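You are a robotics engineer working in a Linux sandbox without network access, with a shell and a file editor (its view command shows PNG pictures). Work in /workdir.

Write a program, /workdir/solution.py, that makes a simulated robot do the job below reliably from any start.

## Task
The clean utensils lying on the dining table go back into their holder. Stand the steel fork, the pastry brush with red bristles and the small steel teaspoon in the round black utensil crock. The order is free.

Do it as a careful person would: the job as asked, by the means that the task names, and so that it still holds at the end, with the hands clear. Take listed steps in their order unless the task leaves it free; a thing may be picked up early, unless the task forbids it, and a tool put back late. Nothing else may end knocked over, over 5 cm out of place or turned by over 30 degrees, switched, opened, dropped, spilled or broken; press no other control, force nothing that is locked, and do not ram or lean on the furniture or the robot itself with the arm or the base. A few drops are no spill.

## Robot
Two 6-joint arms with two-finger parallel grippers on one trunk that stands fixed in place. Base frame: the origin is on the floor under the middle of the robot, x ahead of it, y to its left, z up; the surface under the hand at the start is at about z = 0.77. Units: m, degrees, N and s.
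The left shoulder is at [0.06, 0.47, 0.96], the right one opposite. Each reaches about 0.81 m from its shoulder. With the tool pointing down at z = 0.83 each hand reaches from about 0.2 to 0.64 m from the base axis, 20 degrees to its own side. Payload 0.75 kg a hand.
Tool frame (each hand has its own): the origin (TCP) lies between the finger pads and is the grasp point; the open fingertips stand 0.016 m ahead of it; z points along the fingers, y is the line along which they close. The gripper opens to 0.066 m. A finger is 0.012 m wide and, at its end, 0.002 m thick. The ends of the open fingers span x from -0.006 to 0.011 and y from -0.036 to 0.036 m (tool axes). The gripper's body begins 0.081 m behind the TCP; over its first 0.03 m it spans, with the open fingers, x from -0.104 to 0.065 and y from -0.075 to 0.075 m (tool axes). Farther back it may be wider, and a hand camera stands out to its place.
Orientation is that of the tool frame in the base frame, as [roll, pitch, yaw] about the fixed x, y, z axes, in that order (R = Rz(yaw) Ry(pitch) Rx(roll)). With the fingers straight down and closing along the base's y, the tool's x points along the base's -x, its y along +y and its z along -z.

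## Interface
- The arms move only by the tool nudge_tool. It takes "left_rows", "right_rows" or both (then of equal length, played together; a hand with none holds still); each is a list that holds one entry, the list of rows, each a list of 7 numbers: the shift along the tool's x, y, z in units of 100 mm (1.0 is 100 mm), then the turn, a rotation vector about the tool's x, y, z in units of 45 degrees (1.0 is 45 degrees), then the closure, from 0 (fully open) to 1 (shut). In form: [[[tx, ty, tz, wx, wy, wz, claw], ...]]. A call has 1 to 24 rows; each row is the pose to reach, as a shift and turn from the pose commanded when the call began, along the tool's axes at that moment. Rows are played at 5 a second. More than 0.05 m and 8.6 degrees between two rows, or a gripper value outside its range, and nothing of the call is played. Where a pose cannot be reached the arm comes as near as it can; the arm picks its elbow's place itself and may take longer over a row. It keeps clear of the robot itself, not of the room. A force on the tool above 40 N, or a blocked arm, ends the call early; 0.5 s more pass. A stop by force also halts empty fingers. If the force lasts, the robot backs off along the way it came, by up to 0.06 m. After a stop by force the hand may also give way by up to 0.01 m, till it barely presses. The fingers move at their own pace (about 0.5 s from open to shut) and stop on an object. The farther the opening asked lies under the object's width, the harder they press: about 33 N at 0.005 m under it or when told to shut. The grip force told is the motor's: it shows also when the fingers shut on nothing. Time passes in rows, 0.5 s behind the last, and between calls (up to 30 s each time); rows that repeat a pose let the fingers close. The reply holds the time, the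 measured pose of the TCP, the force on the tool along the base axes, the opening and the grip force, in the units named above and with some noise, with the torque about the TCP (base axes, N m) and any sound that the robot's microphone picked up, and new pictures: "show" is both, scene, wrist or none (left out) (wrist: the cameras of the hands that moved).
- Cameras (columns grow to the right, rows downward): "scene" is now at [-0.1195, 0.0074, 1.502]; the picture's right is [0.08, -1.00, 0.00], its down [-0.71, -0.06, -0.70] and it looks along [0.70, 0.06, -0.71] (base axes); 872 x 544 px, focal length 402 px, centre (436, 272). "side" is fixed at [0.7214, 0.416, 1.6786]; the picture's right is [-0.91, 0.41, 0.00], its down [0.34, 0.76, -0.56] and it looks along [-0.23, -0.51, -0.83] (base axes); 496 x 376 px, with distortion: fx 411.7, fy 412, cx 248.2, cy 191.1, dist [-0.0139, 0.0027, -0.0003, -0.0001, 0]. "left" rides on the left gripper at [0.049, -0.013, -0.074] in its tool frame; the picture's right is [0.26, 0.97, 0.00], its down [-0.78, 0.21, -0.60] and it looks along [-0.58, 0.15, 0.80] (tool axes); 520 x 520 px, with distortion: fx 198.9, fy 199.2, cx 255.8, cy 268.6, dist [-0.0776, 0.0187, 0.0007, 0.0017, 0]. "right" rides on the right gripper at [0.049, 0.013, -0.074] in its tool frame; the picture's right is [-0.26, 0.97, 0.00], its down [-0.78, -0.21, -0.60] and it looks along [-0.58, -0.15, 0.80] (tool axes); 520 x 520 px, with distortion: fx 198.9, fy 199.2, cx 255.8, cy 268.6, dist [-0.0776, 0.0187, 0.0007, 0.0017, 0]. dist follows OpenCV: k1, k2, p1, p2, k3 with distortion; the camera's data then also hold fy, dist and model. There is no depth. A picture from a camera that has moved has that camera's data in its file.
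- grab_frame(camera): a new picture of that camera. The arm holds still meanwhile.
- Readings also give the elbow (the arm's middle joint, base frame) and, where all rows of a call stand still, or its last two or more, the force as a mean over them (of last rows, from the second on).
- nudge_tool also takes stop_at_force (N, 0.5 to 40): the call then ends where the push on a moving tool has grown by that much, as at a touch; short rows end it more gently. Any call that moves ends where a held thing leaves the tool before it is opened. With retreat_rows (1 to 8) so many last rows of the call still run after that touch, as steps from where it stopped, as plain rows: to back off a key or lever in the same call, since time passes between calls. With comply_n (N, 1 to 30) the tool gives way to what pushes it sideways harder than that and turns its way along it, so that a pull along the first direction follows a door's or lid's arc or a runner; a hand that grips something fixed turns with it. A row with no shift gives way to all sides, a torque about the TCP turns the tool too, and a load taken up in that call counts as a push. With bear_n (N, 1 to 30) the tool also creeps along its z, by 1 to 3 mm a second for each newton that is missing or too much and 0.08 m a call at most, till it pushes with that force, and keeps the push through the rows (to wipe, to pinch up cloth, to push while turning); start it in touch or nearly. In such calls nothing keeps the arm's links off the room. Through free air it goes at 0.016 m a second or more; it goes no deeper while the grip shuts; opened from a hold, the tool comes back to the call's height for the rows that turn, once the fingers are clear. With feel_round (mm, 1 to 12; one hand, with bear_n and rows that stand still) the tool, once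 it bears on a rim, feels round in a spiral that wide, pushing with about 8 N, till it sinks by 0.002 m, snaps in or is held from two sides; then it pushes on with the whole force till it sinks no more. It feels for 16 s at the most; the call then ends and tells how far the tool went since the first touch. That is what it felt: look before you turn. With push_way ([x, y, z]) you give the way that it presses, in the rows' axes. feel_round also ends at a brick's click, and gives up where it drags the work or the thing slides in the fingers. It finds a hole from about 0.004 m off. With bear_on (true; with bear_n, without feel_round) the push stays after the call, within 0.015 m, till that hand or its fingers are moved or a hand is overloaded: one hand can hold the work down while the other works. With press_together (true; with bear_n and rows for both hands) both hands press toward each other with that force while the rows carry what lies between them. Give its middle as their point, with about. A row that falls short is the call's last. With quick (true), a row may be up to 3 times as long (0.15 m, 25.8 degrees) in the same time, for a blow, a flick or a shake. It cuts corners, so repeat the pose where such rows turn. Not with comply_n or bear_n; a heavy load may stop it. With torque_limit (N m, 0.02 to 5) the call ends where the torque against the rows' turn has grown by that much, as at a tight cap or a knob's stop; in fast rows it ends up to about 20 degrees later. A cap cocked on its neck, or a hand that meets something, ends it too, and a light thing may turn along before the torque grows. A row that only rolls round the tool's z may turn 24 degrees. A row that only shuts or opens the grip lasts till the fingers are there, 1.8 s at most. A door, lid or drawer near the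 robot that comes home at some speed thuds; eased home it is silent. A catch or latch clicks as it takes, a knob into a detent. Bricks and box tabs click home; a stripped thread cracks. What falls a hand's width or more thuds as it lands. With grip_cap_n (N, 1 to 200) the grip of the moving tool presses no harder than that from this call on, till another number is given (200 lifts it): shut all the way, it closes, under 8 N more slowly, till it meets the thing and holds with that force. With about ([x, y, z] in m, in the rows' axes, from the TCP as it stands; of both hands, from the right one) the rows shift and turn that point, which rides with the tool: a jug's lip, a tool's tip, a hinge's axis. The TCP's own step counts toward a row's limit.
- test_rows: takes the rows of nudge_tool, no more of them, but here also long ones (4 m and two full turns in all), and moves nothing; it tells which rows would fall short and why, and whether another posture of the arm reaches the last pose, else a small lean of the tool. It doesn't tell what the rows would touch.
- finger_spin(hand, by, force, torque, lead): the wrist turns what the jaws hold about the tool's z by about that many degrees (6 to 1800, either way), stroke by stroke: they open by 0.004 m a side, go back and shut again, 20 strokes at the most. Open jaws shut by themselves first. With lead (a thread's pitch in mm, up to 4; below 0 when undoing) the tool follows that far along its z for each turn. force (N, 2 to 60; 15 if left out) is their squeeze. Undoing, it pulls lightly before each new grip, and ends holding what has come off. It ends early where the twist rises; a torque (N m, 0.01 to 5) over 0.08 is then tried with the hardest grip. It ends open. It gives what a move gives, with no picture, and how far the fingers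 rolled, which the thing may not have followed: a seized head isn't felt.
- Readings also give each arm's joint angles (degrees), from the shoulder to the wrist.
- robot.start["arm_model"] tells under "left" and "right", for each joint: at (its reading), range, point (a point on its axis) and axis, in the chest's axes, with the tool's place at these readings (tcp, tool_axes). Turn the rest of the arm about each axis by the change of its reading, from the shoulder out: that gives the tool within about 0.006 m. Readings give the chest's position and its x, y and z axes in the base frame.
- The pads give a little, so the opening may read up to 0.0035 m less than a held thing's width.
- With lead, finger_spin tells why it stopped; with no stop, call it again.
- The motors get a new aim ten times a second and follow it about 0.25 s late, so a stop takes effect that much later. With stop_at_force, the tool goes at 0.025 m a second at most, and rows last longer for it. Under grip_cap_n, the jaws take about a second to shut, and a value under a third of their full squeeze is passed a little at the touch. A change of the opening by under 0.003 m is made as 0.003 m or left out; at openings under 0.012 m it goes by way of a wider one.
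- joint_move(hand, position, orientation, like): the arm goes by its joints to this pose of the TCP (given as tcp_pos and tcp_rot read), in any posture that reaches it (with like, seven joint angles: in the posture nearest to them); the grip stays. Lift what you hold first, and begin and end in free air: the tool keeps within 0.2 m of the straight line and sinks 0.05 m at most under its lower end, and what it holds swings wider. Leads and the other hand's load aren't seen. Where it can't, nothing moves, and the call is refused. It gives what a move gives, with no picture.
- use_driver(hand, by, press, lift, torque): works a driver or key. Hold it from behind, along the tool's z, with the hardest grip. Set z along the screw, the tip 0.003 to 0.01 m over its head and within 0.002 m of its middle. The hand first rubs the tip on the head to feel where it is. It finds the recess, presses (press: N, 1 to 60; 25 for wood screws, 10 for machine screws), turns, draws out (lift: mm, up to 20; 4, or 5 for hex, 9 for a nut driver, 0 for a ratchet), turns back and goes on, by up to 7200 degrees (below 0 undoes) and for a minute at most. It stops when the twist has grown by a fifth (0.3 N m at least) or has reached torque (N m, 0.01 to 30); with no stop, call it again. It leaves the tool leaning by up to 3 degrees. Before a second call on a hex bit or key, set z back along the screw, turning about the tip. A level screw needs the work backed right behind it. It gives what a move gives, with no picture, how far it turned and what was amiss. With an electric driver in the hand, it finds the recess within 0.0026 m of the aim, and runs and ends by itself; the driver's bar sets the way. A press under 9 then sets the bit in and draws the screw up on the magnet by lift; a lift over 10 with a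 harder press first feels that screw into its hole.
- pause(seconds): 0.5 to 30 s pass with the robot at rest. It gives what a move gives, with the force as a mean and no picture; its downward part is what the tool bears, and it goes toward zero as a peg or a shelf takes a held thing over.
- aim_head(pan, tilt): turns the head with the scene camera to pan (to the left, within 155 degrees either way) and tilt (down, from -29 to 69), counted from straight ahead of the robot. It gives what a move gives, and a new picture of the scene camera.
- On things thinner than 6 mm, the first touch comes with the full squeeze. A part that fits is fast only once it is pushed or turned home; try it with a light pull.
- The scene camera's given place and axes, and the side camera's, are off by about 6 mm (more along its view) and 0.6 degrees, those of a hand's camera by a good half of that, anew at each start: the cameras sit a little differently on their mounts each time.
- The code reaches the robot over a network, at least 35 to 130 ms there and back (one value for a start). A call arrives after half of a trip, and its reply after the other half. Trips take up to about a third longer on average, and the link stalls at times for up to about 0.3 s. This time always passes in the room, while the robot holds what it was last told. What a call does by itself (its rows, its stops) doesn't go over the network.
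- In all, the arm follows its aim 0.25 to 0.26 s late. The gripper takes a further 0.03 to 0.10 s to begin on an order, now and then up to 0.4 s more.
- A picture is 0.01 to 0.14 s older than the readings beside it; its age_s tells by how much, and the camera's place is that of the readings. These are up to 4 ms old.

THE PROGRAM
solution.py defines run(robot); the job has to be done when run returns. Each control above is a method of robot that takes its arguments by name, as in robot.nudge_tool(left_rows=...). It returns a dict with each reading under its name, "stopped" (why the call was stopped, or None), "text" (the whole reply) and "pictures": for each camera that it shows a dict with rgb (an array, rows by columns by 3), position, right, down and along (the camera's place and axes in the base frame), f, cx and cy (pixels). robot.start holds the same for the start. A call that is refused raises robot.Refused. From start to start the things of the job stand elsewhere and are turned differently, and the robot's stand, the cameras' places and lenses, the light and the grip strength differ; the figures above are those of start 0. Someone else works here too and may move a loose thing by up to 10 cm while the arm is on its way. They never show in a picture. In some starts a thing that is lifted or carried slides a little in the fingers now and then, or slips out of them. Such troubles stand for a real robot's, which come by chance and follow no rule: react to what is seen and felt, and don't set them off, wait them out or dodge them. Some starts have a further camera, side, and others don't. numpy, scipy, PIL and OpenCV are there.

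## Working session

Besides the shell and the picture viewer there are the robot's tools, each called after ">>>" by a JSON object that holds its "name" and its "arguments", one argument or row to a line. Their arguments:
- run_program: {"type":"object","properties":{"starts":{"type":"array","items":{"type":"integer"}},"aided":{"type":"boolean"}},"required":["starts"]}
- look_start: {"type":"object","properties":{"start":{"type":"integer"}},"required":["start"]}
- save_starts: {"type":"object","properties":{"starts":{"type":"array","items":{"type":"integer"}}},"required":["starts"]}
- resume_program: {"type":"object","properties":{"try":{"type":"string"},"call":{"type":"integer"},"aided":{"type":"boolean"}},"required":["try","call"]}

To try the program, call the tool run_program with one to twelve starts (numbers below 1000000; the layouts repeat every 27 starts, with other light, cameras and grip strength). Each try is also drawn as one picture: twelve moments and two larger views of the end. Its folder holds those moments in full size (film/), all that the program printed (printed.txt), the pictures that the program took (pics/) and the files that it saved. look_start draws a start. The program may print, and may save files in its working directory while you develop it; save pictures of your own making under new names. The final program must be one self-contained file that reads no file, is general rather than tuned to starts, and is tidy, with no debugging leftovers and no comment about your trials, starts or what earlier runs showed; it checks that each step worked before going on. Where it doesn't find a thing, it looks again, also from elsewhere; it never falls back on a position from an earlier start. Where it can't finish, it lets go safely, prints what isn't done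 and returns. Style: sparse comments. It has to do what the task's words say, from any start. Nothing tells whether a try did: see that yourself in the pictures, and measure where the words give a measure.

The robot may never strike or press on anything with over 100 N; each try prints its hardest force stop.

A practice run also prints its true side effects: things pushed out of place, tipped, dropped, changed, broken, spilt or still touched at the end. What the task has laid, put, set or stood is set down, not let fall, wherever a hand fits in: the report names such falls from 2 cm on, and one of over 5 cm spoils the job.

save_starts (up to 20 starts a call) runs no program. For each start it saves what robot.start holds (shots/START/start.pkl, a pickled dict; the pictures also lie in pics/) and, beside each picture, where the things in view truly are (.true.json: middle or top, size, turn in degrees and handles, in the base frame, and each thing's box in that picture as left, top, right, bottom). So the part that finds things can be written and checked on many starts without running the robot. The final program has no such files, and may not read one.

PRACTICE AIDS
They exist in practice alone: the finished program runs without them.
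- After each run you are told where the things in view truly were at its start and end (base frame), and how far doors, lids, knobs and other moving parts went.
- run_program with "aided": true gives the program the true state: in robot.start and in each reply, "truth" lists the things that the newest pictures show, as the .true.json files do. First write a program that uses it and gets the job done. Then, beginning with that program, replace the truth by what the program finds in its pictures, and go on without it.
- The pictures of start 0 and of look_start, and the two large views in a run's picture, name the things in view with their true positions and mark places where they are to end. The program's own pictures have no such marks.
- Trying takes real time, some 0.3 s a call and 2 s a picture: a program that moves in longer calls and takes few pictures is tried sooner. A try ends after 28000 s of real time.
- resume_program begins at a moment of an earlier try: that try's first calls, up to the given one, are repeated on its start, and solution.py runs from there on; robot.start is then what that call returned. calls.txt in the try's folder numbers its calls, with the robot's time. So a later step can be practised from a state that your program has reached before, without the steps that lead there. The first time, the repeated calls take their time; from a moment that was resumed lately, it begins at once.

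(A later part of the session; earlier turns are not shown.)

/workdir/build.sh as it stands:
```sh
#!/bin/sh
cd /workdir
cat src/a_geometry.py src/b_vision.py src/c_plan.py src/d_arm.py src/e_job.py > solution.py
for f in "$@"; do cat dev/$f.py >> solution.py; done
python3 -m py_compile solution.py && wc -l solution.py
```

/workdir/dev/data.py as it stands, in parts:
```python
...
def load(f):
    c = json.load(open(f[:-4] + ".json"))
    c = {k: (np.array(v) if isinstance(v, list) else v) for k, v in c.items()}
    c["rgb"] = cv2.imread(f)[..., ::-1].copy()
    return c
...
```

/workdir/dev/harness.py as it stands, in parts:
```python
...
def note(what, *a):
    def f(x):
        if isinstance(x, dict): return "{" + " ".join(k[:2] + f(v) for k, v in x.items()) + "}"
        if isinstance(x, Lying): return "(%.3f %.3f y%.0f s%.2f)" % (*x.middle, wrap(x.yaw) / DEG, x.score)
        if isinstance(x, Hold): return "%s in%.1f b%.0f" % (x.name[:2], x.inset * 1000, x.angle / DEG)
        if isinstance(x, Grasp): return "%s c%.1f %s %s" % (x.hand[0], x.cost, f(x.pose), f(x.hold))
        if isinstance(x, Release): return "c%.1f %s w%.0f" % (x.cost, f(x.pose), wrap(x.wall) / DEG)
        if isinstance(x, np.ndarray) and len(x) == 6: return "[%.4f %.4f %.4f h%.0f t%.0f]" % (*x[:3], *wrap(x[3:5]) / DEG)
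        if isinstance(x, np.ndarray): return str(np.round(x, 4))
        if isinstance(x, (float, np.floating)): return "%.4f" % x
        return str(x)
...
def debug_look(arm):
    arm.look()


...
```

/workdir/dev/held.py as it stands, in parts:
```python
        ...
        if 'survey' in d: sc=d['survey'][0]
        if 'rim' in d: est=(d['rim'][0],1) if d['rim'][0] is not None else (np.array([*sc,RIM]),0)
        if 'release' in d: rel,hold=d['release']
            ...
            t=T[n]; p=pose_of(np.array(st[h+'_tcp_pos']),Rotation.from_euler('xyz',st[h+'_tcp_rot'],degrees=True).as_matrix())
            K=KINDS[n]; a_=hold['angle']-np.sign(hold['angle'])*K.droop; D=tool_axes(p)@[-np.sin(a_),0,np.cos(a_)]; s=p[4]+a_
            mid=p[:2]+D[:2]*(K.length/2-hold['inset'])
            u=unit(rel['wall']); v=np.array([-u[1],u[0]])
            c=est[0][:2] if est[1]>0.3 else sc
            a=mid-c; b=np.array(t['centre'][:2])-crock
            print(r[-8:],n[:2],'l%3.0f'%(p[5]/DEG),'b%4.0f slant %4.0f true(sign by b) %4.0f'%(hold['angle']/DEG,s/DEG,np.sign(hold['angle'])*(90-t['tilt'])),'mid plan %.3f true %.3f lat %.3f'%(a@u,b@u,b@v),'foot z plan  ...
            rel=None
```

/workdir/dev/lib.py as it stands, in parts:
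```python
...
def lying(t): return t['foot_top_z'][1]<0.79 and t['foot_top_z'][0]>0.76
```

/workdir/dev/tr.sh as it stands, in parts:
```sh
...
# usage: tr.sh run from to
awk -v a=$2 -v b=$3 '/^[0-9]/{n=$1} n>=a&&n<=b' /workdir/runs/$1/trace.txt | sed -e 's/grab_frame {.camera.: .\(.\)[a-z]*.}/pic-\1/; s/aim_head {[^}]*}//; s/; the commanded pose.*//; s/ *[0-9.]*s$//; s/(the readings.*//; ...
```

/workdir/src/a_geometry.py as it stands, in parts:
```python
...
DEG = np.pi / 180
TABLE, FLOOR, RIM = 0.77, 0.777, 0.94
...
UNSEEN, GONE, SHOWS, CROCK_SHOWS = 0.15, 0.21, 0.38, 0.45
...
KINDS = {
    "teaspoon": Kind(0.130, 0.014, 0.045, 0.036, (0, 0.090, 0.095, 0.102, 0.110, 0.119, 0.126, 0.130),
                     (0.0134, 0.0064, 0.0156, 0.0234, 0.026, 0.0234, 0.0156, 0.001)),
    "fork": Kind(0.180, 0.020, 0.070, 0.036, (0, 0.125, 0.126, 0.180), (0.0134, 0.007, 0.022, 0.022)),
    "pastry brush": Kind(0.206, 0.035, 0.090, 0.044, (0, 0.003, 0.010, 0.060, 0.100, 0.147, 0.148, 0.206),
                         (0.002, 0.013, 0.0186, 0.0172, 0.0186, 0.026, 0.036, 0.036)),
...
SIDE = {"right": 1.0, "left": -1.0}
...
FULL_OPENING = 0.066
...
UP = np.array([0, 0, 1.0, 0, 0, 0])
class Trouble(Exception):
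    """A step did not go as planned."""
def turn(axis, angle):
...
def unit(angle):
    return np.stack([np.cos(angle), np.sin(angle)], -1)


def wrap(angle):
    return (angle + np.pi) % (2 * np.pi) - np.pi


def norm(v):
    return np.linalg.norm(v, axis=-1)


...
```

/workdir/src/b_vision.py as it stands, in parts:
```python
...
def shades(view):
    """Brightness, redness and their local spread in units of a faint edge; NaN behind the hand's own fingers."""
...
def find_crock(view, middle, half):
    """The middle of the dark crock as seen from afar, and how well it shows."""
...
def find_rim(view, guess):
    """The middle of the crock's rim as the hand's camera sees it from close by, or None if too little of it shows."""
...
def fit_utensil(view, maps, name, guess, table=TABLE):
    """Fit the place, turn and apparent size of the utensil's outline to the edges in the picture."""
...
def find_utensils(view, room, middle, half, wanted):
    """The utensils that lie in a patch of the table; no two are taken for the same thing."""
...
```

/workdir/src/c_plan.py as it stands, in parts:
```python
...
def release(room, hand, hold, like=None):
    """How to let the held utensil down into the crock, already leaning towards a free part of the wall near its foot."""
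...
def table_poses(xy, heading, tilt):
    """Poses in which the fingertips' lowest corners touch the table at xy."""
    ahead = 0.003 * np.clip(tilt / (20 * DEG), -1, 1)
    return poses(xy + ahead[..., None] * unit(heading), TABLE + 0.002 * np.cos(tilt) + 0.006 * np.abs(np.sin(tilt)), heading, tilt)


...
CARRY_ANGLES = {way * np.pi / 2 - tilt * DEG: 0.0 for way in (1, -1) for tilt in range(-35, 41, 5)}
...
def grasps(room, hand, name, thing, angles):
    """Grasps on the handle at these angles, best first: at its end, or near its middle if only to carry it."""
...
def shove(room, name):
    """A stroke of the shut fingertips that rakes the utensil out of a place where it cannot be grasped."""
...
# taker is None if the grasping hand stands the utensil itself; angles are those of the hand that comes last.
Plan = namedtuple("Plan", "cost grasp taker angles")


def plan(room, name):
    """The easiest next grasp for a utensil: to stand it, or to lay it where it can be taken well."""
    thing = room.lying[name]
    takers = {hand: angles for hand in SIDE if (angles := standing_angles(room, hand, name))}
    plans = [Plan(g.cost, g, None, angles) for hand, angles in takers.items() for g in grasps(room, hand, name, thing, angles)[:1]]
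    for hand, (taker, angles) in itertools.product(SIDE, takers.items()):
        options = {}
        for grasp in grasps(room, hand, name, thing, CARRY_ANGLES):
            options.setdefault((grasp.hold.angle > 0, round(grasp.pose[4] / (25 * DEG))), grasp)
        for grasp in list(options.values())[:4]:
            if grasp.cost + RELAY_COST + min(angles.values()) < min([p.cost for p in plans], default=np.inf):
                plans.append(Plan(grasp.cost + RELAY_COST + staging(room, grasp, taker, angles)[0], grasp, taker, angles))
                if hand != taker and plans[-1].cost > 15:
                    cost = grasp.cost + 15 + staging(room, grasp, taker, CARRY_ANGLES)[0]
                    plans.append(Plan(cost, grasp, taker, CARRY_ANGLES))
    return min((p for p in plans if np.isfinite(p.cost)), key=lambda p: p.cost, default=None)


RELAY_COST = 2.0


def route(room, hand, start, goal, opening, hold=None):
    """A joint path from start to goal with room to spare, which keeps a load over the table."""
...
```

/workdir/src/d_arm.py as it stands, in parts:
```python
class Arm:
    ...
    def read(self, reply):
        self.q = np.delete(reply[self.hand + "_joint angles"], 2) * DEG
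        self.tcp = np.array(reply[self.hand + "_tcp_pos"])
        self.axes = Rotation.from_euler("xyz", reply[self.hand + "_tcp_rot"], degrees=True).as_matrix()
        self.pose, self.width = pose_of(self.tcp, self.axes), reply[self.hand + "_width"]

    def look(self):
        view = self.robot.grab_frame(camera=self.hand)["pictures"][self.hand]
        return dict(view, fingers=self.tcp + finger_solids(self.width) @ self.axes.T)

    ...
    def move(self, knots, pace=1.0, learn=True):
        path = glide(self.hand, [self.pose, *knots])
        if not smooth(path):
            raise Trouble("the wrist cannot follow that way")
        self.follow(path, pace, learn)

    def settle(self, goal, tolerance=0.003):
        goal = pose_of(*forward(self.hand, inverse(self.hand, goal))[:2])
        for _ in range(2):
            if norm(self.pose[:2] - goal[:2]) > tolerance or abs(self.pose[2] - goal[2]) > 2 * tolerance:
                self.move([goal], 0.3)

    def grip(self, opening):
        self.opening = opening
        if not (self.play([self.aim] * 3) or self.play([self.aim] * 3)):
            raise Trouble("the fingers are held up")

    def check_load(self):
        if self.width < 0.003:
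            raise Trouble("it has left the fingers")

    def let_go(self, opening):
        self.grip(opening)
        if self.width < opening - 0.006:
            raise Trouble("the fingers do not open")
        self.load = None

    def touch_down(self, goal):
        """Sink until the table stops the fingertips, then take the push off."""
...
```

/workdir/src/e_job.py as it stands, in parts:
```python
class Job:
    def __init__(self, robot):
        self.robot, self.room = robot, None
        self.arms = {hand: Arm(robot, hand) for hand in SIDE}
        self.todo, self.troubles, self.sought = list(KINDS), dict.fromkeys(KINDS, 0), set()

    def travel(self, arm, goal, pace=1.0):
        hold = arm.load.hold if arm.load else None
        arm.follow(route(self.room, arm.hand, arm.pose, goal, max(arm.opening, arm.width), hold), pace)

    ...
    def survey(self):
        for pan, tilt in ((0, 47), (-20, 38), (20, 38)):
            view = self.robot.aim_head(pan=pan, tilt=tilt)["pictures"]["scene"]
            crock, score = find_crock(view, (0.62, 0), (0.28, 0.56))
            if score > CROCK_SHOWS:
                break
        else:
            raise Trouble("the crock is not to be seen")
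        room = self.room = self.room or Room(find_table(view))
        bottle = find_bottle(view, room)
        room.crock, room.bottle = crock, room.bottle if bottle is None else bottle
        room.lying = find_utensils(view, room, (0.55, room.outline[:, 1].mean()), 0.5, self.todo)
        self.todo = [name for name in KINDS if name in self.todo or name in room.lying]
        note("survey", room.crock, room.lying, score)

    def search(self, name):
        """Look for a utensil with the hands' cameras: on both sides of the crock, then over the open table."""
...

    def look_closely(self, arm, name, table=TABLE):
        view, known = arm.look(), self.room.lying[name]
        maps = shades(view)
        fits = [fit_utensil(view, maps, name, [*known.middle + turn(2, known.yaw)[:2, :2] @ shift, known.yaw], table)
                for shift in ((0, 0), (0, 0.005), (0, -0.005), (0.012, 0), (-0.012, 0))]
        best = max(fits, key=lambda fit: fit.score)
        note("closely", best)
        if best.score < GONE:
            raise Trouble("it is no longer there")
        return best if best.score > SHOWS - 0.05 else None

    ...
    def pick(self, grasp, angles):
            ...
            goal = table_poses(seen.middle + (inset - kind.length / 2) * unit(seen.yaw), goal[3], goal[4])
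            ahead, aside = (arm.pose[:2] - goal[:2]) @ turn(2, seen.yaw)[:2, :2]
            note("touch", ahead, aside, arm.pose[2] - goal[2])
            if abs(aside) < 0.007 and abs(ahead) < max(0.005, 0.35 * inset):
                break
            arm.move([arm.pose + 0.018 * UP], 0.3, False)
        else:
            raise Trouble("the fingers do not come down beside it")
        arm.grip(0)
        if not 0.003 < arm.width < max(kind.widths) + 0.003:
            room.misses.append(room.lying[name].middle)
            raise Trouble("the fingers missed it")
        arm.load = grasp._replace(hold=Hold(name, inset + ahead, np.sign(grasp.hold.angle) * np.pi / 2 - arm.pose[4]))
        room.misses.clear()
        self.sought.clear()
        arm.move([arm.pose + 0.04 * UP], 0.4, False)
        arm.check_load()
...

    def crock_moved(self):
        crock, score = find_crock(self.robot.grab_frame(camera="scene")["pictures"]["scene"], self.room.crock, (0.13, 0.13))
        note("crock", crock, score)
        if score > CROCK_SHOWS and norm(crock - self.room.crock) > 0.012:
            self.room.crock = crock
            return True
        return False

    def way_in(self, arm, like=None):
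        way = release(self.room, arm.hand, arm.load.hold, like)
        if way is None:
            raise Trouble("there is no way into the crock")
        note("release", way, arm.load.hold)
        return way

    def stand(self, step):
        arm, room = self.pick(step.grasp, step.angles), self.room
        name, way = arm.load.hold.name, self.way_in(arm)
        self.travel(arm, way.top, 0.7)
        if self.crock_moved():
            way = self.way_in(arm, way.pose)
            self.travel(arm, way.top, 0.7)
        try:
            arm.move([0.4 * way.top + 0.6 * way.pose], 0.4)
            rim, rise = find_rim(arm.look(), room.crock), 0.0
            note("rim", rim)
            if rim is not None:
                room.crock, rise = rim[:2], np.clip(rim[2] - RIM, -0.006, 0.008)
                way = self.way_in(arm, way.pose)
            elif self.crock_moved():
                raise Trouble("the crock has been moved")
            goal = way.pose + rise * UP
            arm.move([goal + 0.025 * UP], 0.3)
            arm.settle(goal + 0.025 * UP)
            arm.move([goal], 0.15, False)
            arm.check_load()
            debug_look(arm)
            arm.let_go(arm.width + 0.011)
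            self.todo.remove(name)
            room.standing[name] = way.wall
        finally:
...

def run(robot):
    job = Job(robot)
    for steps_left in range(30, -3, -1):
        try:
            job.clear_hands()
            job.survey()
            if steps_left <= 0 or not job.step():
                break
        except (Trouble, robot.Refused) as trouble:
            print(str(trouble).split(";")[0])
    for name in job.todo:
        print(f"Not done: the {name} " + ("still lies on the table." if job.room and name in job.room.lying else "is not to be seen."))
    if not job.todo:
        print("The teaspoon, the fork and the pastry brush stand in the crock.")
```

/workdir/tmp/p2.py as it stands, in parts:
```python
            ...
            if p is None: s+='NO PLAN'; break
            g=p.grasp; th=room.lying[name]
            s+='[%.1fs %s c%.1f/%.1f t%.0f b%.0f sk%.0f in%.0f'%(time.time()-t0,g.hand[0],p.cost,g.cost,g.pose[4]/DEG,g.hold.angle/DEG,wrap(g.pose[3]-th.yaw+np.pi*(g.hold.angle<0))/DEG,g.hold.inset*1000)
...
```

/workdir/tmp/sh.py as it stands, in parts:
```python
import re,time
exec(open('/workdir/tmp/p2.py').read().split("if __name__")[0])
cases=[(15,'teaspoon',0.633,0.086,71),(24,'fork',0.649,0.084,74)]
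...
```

```bash
cd /workdir && python3 - <<'EOF'
s=open('src/c_plan.py').read()
s=s.replace('''    """The easiest next grasp for a utensil: to stand it, or to lay it where it can be taken well."""
    thing = room.lying[name]
''','''    """The easiest next step for a utensil: to stand it, to lay it where it can be taken well, or to rake it free."""
    thing = room.lying[name]
    carries = {hand: grasps(room, hand, name, thing, CARRY_ANGLES) for hand in SIDE}
    if all(grasp.cost > 7 for found in carries.values() for grasp in found) and (stroke := shove(room, name)):
        return stroke
''')
s=s.replace("        for grasp in grasps(room, hand, name, thing, CARRY_ANGLES):\n","        for grasp in carries[hand]:\n")
s=s.replace("\n\nRELAY_COST = 2.0\n","").replace('''Plan = namedtuple("Plan", "cost grasp taker angles")
''','''Plan = namedtuple("Plan", "cost grasp taker angles")
RELAY_COST = 2.0
''')
open('src/c_plan.py','w').write(s)

s=open('src/e_job.py').read()
s=s.replace("        self.robot, self.room = robot, None\n","        self.robot, self.room, self.crock = robot, None, None\n")
s=s.replace('''            crock, score = find_crock(view, (0.62, 0), (0.28, 0.56))''','''            self.crock, score = find_crock(view, (0.62, 0), (0.28, 0.56))''').replace("room.crock, room.bottle = crock, room.bottle if","room.crock, room.bottle = self.crock, room.bottle if")
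a=s.index('    def look_closely'); b=s.index('        arm.grip(0)')
s=s[:a]+'''    def sight(self, arm, name, pose):
        """Come over the utensil and find it with the hand's camera."""
        room, expected = self.room, self.room.lying[name].middle
        arm.opening = FULL_OPENING
        self.travel(arm, pose + 0.09 * UP)
        seen = find_utensils(arm.look(), room, expected, 0.07, self.todo).get(name)
        note("sight", seen)
        if seen is None:
            room.misses.append(expected)
            raise Trouble("it is not where it was seen")
        room.shift(np.clip(seen.middle - expected, -0.02, 0.02))
        room.lying[name] = seen

    def look_closely(self, arm, name, table=TABLE):
        """Refine the utensil's place; False if too little of it shows for that."""
        view, known = arm.look(), self.room.lying[name]
        maps = shades(view)
        fits = [fit_utensil(view, maps, name, [*known.middle + turn(2, known.yaw)[:2, :2] @ shift, known.yaw], table)
                for shift in ((0, 0), (0, 0.005), (0, -0.005), (0.012, 0), (-0.012, 0))]
        best = max(fits, key=lambda fit: fit.score)
        note("closely", best)
        if best.score < GONE:
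            raise Trouble("it is no longer there")
        if best.score > SHOWS - 0.05:
            self.room.lying[name] = best
        return self.room.lying[name] is best

    def rake(self, name, step):
        arm = self.arms[step.hand]

        def goal():
            thing = self.room.lying[name]
            return table_poses(thing.middle + turn(2, thing.yaw)[:2, :2] @ step.spot, *step.pose[3:5])

        self.sight(arm, name, step.pose)
        arm.opening = 0.036
        arm.move([goal() + 0.07 * UP, goal() + 0.025 * UP], 0.4)
        self.look_closely(arm, name)
        arm.grip(0)
        arm.settle(goal() + 0.018 * UP)
        arm.touch_down(goal())
        start = arm.pose - 0.003 * UP
        arm.move([start, start + [*step.stroke, 0, 0, 0, 0]], 0.2, False)
        arm.move([arm.pose + 0.08 * UP], 0.5, False)

    def refit(self, grasp, angles):
        """The grasp on the utensil as it is now seen that is most like this one."""
        def change(other):
            return np.abs(wrap(other.pose[3:] - grasp.pose[3:])).sum() / (8 * DEG) + norm(other.pose[:2] - grasp.pose[:2]) / 0.03

        options = grasps(self.room, grasp.hand, grasp.hold.name, self.room.lying[grasp.hold.name], angles)
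        best = min(options, key=lambda option: option.cost + change(option), default=None)
        if best is None or change(best) > 6 or best.cost > grasp.cost + 6:
            raise Trouble("it cannot be taken as planned")
        note("refit", best)
        return best

    def pick(self, grasp, angles):
        """Take the utensil, aiming with the hand's camera."""
        arm, room, name = self.arms[grasp.hand], self.room, grasp.hold.name
        kind = KINDS[name]
        self.sight(arm, name, grasp.pose)
        grasp = self.refit(grasp, angles)
        arm.opening = kind.opening
        arm.move([grasp.pose + 0.07 * UP, grasp.pose + 0.03 * UP], 0.4)
        self.look_closely(arm, name)
        grasp = self.refit(grasp, angles)
        goal, inset = grasp.pose, grasp.hold.inset
        for _ in range(3):
            arm.settle(goal + 0.018 * UP)
            arm.touch_down(goal)
            self.look_closely(arm, name, TABLE + min(arm.pose[2] - goal[2], 0.005))
            thing = room.lying[name]
            goal = table_poses(thing.middle + (inset - kind.length / 2) * unit(thing.yaw), goal[3], goal[4])
            ahead, aside = (arm.pose[:2] - goal[:2]) @ turn(2, thing.yaw)[:2, :2]
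            note("touch", ahead, aside, arm.pose[2] - goal[2])
            if abs(aside) < 0.007 and -max(0.004, 0.3 * inset) < ahead < max(0.007, 0.3 * inset):
                break
            arm.move([arm.pose + 0.018 * UP], 0.3, False)
        else:
            raise Trouble("the fingers do not come down beside it")
'''+s[b:]
s=s.replace('''        if best.score > SHOWS - 0.05:
            self.room.lying[name] = best
        return self.room.lying[name] is best
''','''        if best.score > SHOWS - 0.05:
            self.room.lying[name] = best
''').replace('''"""Refine the utensil's place; False if too little of it shows for that."""''','''"""Refine the utensil's place, if enough of it shows."""''')
a=s.index('    def crock_moved'); b=s.index('def run(')
s=s[:a]+'''    def crock_moved(self):
        crock, score = find_crock(self.robot.grab_frame(camera="scene")["pictures"]["scene"], self.crock, (0.13, 0.13))
        note("crock", crock, score)
        moved = score > CROCK_SHOWS and norm(crock - self.crock) > 0.012
        if moved:
            self.room.crock = self.crock = crock
        return moved

    def way_in(self, arm, like=None):
        way = release(self.room, arm.hand, arm.load.hold, like)
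        if way is None:
            raise Trouble("there is no way into the crock")
        note("release", way, arm.load.hold)
        return way

    def stand(self, step):
        arm, room = self.pick(step.grasp, step.angles), self.room
        room.crock = self.crock
        name, way, rise = arm.load.hold.name, self.way_in(arm), 0.0

        def level(share):
            return way.top + share * (way.pose - way.top) + rise * UP

        self.travel(arm, way.top, 0.7)
        if self.crock_moved():
            way = self.way_in(arm)
            self.travel(arm, way.top, 0.7)
        try:
            for shares in ([0.6], [0.6, 0.87]):
                arm.move([level(share) for share in shares], 0.4)
                rim = find_rim(arm.look(), room.crock)
                note("rim", rim)
                if rim is not None:
                    room.crock, rise = rim[:2], np.clip(rim[2] - RIM, -0.006, 0.008)
                    way = self.way_in(arm, way.pose)
                elif shares == [0.6] and self.crock_moved():
                    raise Trouble("the crock has been moved")
            arm.settle(level(0.87))
            arm.move([level(1)], 0.15, False)
            arm.check_load()
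            debug_look(arm)
            arm.let_go(arm.width + 0.011)
            self.todo.remove(name)
            room.standing[name] = way
        finally:
            arm.move([level(0 if arm.load else 0.3)], 0.4, False)

    def advance(self, name):
        """Take the next step with this utensil; False if there is none."""
        room = self.room
        if name not in room.lying and name not in self.sought:
            self.search(name)
        if name not in room.lying:
            return False
        room.standing.pop(name, None)
        step = plan(room, name)
        note("plan", step and step._replace(**{"angles": None} if isinstance(step, Plan) else {}))
        if isinstance(step, Shove):
            self.tries[name] += 1
            room.failed.append(step.pose)
            self.rake(name, step)
        elif step:
            try:
                (self.relay if step.taker else self.stand)(step)
            except Trouble:
                room.failed.append(step.grasp.pose)
                raise
        return step is not None

    def step(self):
        """Go on with one of the utensils, putting off those that keep giving trouble."""
        for name in sorted(self.todo, key=lambda name: self.tries[name] // 4):
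            try:
                if self.tries[name] < 12 and self.advance(name):
                    return True
            except (Trouble, self.robot.Refused) as trouble:
                print(f"{name}: {str(trouble).split(';')[0]}")
                self.tries[name] += 1
                return True
        return False


'''+s[b:]
s=s.replace("self.troubles","self.tries").replace("range(30, -3, -1)","range(36, -3, -1)")
open('src/e_job.py','w').write(s)
s=open('dev/harness.py').read()
s=s.replace('''"c%.1f %s w%.0f" % (x.cost, f(x.pose), wrap(x.wall) / DEG)''','''"c%.1f %s foot%s head%s" % (x.cost, f(x.pose), np.round(x.foot * 1000), np.round(x.head * 1000))
        if isinstance(x, (Plan, Shove)): return " ".join(map(f, x))''')
open('dev/harness.py','w').write(s)
s=open('dev/held.py').read()
s=s.replace("a_=hold['angle']-np.sign(hold['angle'])*K.droop","a_=hold['angle']").replace("u=unit(rel['wall'])","u=rel['head']-rel['foot']; u/=norm(u)").replace("'l%3.0f'%(p[5]/DEG),","")
s=s.replace("if 'rim' in d: est=(d['rim'][0],1) if d['rim'][0] is not None else (np.array([*sc,RIM]),0)","if 'plan' in d or 'survey' in d: est=(np.array([*sc,RIM]),0)\n        if 'rim' in d and d['rim'][0] is not None: est=(d['rim'][0],est[1]+1)").replace("'mid plan %.3f true %.3f lat %.3f'%(a@u,b@u,b@v)","'mid plan %.3f true %.3f lat err %.3f'%(a@u,b@u,(b-a)@v)").replace("crock s%.2f","rims %d")
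open('dev/held.py','w').write(s)
s=open('tmp/p2.py').read()
s=s.replace("            g=p.grasp;","""            if isinstance(p,Shove):
                th=room.lying[name]; room.lying[name]=th._replace(middle=th.middle+p.stroke); s+='[shove] '; continue
            g=p.grasp;""")
open('tmp/p2.py','w').write(s)
EOF
./build.sh harness; (python3 tmp/p2.py $(seq 0 2 26) > tmp/pa.txt &  python3 tmp/p2.py $(seq 1 2 26) > tmp/pb.txt; wait); cat tmp/pa.txt tmp/pb.txt | sed 's/\[[0-9.]*s /[/g; s/ [0-9.]*s$//; s/ sk-\?0//g; s/ ->([^)]*)//; s/reach0/r/' | awk '/==/{printf "\n%s",$2; next}{printf " |%s",$0}' | sed 's/  */ /g; s/ t-\?[0-9]* b/ b/g; s/ in[0-9]*//g; s/ q\[[^]]*\]//g; s/ rel c[0-9.]*//g; s/\/[0-9.]*//g; s/ off[0-9]*//g'
```

```text
1216 solution.py

0 | te [l c8.3 b-100] [r c5.8 b55] wall-155 th-71 lam-16 fall63 r.532 | fo [r c5.5 b120 sk-10] [r c1.4 b-60] wall128 th75 lam15 fall21 r.552 | pa [r c1.4 b-60] wall-125 th75 lam15 fall10 r.558
2 | te [l c7.8 b-80] [r c5.7 b60] wall149 th-76 lam-16 fall64 r.547 | fo [r c3.8 b115] [r c1.4 b-60] wall-127 th75 lam15 fall21 r.557 | pa [r c3.9 b50 sk3] wall179 th-65 lam-15 fall9 r.523
4 | te [l c4.6 b-70] [r c1.9 b55] wall-37 th-39 lam16 fall31 r.558 | fo [r c1.4 b-75] wall59 th60 lam-15 fall18 r.560 | pa [l c2.8 b-85] [r c0.8 b-70] wall-79 th55 lam-15 fall10 r.539
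6 | te [l c8.3 b60] [r c4.4 b60] wall12 th-48 lam12 fall31 r.586 | fo [r c1.4 b-60] wall-144 th75 lam15 fall21 r.510 | pa [l c4.5 b-120] [r c1.3 b60] wall133 th-75 lam-15 fall10 r.483
8 | te [l c7.5 b70] wall167 th-86 lam-16 fall69 r.579 | fo [r c1.1 b-60] wall-146 th75 lam15 fall21 r.546 | pa [l c2.7 b70] wall143 th-85 lam-15 fall14 r.581
10 | te [l c4.2 b110] [r c1.8 b55] wall93 th-39 lam16 fall31 r.551 | fo [r c0.3 b-70] wall-63 th55 lam-15 fall10 r.495 | pa [r c1.5 b60 sk-3] wall-110 th-45 lam15 fall8 r.523
12 | te [l c12.0 b-60 sk-30] [r c4.1 b60] wall17 th-48 lam12 fall31 r.584 | fo [l c2.6 b-75] wall163 th90 lam15 fall28 r.562 | pa [l c1.8 b75] wall-125 th-90 lam-15 fall15 r.568
14 | te [l c4.1 b-100] [r c1.8 b55] wall-82 th-39 lam16 fall31 r.556 | fo [r c2.6 b-60 sk-6] wall68 th45 lam-15 fall11 r.537 | pa [r c1.0 b-70] wall27 th55 lam-15 fall10 r.518
16 | te [l c8.1 b110] [r c5.7 b60] wall-146 th-76 lam-16 fall64 r.532 | fo [r c1.5 b65] wall124 th-80 lam-15 fall22 r.538 | pa [l c5.0 b-120] [r c1.6 b60] wall-176 th-75 lam-15 fall10 r.490
18 | te [l c5.7 b60] wall148 th-76 lam-16 fall64 r.537 | fo [l c4.8 b120] [r c0.7 b-70] wall-33 th55 lam-15 fall10 r.569 | pa [l c1.1 b-65] wall-122 th80 lam15 fall12 r.556
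20 | te [l c4.7 b-80] [r c1.9 b55] wall35 th-39 lam16 fall31 r.559 | fo [l c7.1 b-125 sk-10] [r c0.9 b-70] wall-55 th55 lam-15 fall10 r.561 | pa [l c3.8 b115] [r c1.0 b60] wall149 th-75 lam-15 fall10 r.408
22 | te [l c4.3 b110] [r c1.8 b55] wall105 th-39 lam16 fall31 r.556 | fo [r c0.3 b-70] wall-51 th55 lam-15 fall10 r.463 | pa [l c4.7 b120 sk-10] [r c0.8 b65] wall-117 th-50 lam15 fall12 r.523
24 | te [l c8.6 b-80] [r c5.8 b60] wall-145 th-76 lam-16 fall64 r.530 | fo [shove] [l c5.6 b-115 sk10] [r c1.4 b-60] wall120 th75 lam15 fall21 r.554 | pa [l c3.6 b95] [r c1.4 b60] wall-174 th-75 lam-15 fall10 r.487
26 | te [l c6.3 b110] [r c2.9 b60] wall80 th-44 lam16 fall33 r.557 | fo [r c1.0 b-75] wall-82 th60 lam-15 fall18 r.558 | pa [l c3.1 b-85] [r c1.0 b-65] wall-40 th50 lam-15 fall9 r.556
1 | te [l c5.3 b85] [r c2.8 b60] wall18 th-44 lam16 fall33 r.582 | fo [r c3.1 b-90] [r c0.9 b-70] wall-48 th55 lam-15 fall21 r.564 | pa [l c5.0 b-120] [r c1.2 b60] wall161 th-75 lam-15 fall10 r.485
3 | te [l c4.8 b75] [r c2.0 b55] wall23 th-39 lam16 fall31 r.561 | fo [r c5.1 b-125] [r c0.9 b-70] wall-55 th55 lam-15 fall21 r.522 | pa [l c3.0 b95] [r c0.8 b60] wall143 th-75 lam-15 fall10 r.443
5 | te [l c6.2 b115 sk-10] [r c1.9 b55] wall-39 th-39 lam16 fall31 r.554 | fo [l c6.9 b-125 sk-20] [r c0.7 b-70] wall63 th55 lam-15 fall10 r.567 | pa [l c3.2 b-80] [r c0.8 b-70] wall-81 th55 lam-15 fall10 r.536
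7 | te [l c4.1 b-100] [r c1.9 b55] wall-58 th-39 lam16 fall31 r.555 | fo [r c0.3 b-70] wall68 th55 lam-15 fall10 r.556 | pa [l c4.1 b-120] [r c0.9 b-70] wall-94 th55 lam-15 fall10 r.538
9 | te [l c7.4 b85] [r c4.2 b60] wall12 th-48 lam12 fall31 r.584 | fo [r c1.4 b-60] wall-144 th75 lam15 fall21 r.509 | pa [r c3.0 b55 sk6] wall133 th-70 lam-15 fall9 r.487
11 | te [l c4.1 b-70] [r c2.1 b55] wall-105 th-39 lam16 fall31 r.554 | fo [l c6.8 b120 sk-10] [l c1.0 b-60] wall141 th75 lam15 fall21 r.555 | pa [r c1.0 b-65] wall104 th50 lam-15 fall9 r.497
13 | te [l c4.2 b95] [r c1.8 b55] wall-63 th-39 lam16 fall31 r.554 | fo [r c4.5 b-120 sk-10] [r c0.3 b-70] wall69 th55 lam-15 fall10 r.551 | pa [l c5.9 b120 sk-10] [r c0.9 b-70] wall-99 th55 lam-15 fall10 r.540
15 | te [r c3.6 b50 sk-6] wall-116 th-34 lam16 fall19 r.519 | fo [r c0.7 b-75] wall52 th60 lam-15 fall18 r.415 | pa [r c5.4 b120] [r c1.0 b-75] wall112 th60 lam-15 fall19 r.469
17 | te [shove] [l c7.3 b-80] [r c3.6 b65] wall-17 th-49 lam16 fall44 r.584 | fo [r c1.4 b-70] wall36 th55 lam-15 fall21 r.575 | pa [l c3.3 b-85] [r c1.1 b60] wall162 th-75 lam-15 fall10 r.495
19 | te [l c4.9 b75] [r c2.0 b55] wall82 th-39 lam16 fall31 r.552 | fo [r c1.7 b75] wall-122 th-90 lam-15 fall26 r.460 | pa [l c3.2 b-110] [r c0.7 b-65] wall-39 th50 lam-15 fall9 r.543
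21 | te [l c6.9 b-70] [r c4.1 b60] wall-13 th-48 lam12 fall31 r.585 | fo [r c4.1 b115] [r c1.4 b-60] wall143 th75 lam15 fall21 r.510 | pa [r c1.3 b60] wall-127 th-75 lam-15 fall10 r.502
23 | te [l c7.5 b-110] [r c4.9 b65] wall-9 th-53 lam12 fall41 r.585 | fo [r c1.6 b-60] wall147 th75 lam15 fall21 r.511 | pa [r c3.7 b115] [r c1.2 b-60] wall-130 th75 lam15 fall10 r.505
25 | te [l c4.3 b115] [r c1.8 b55] wall-112 th-39 lam16 fall31 r.557 | fo [r c0.5 b-70] wall44 th55 lam-15 fall10 r.440 | pa [r c1.2 b-65] wall103 th50 lam-15 fall9 r.488
```

```bash
cd /workdir; ls; wc -l src/*.py dev/*.py; cat build.sh; ls runs | tail -20
```

```text
__pycache__
build.sh
dev
mont.py
old
pics
runs
shots
solution.py
src
start0
summ.py
tmp
  183 src/a_geometry.py
  263 src/b_vision.py
  290 src/c_plan.py
  123 src/d_arm.py
  262 src/e_job.py
   14 dev/aided.py
   25 dev/cam.py
   26 dev/data.py
   43 dev/e1.py
   13 dev/e2.py
   29 dev/e3.py
   12 dev/e4.py
   32 dev/e5.py
   12 dev/e6.py
   78 dev/explib.py
   93 dev/explib2.py
   95 dev/harness.py
   25 dev/held.py
   19 dev/hist.py
   56 dev/kin.py
   18 dev/lib.py
   12 dev/x1.py
 1723 total
#!/bin/sh
cd /workdir
cat src/a_geometry.py src/b_vision.py src/c_plan.py src/d_arm.py src/e_job.py > solution.py
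for f in "$@"; do cat dev/$f.py >> solution.py; done
python3 -m py_compile solution.py && wc -l solution.py
011_start1
012_start1
013_start108
013_start112
013_start113
013_start114
013_start119
013_start120
013_start125
013_start132
014_start135
014_start136
014_start138
014_start145
015_start162
015_start164
015_start170
015_start177
015_start178
015_start186
```

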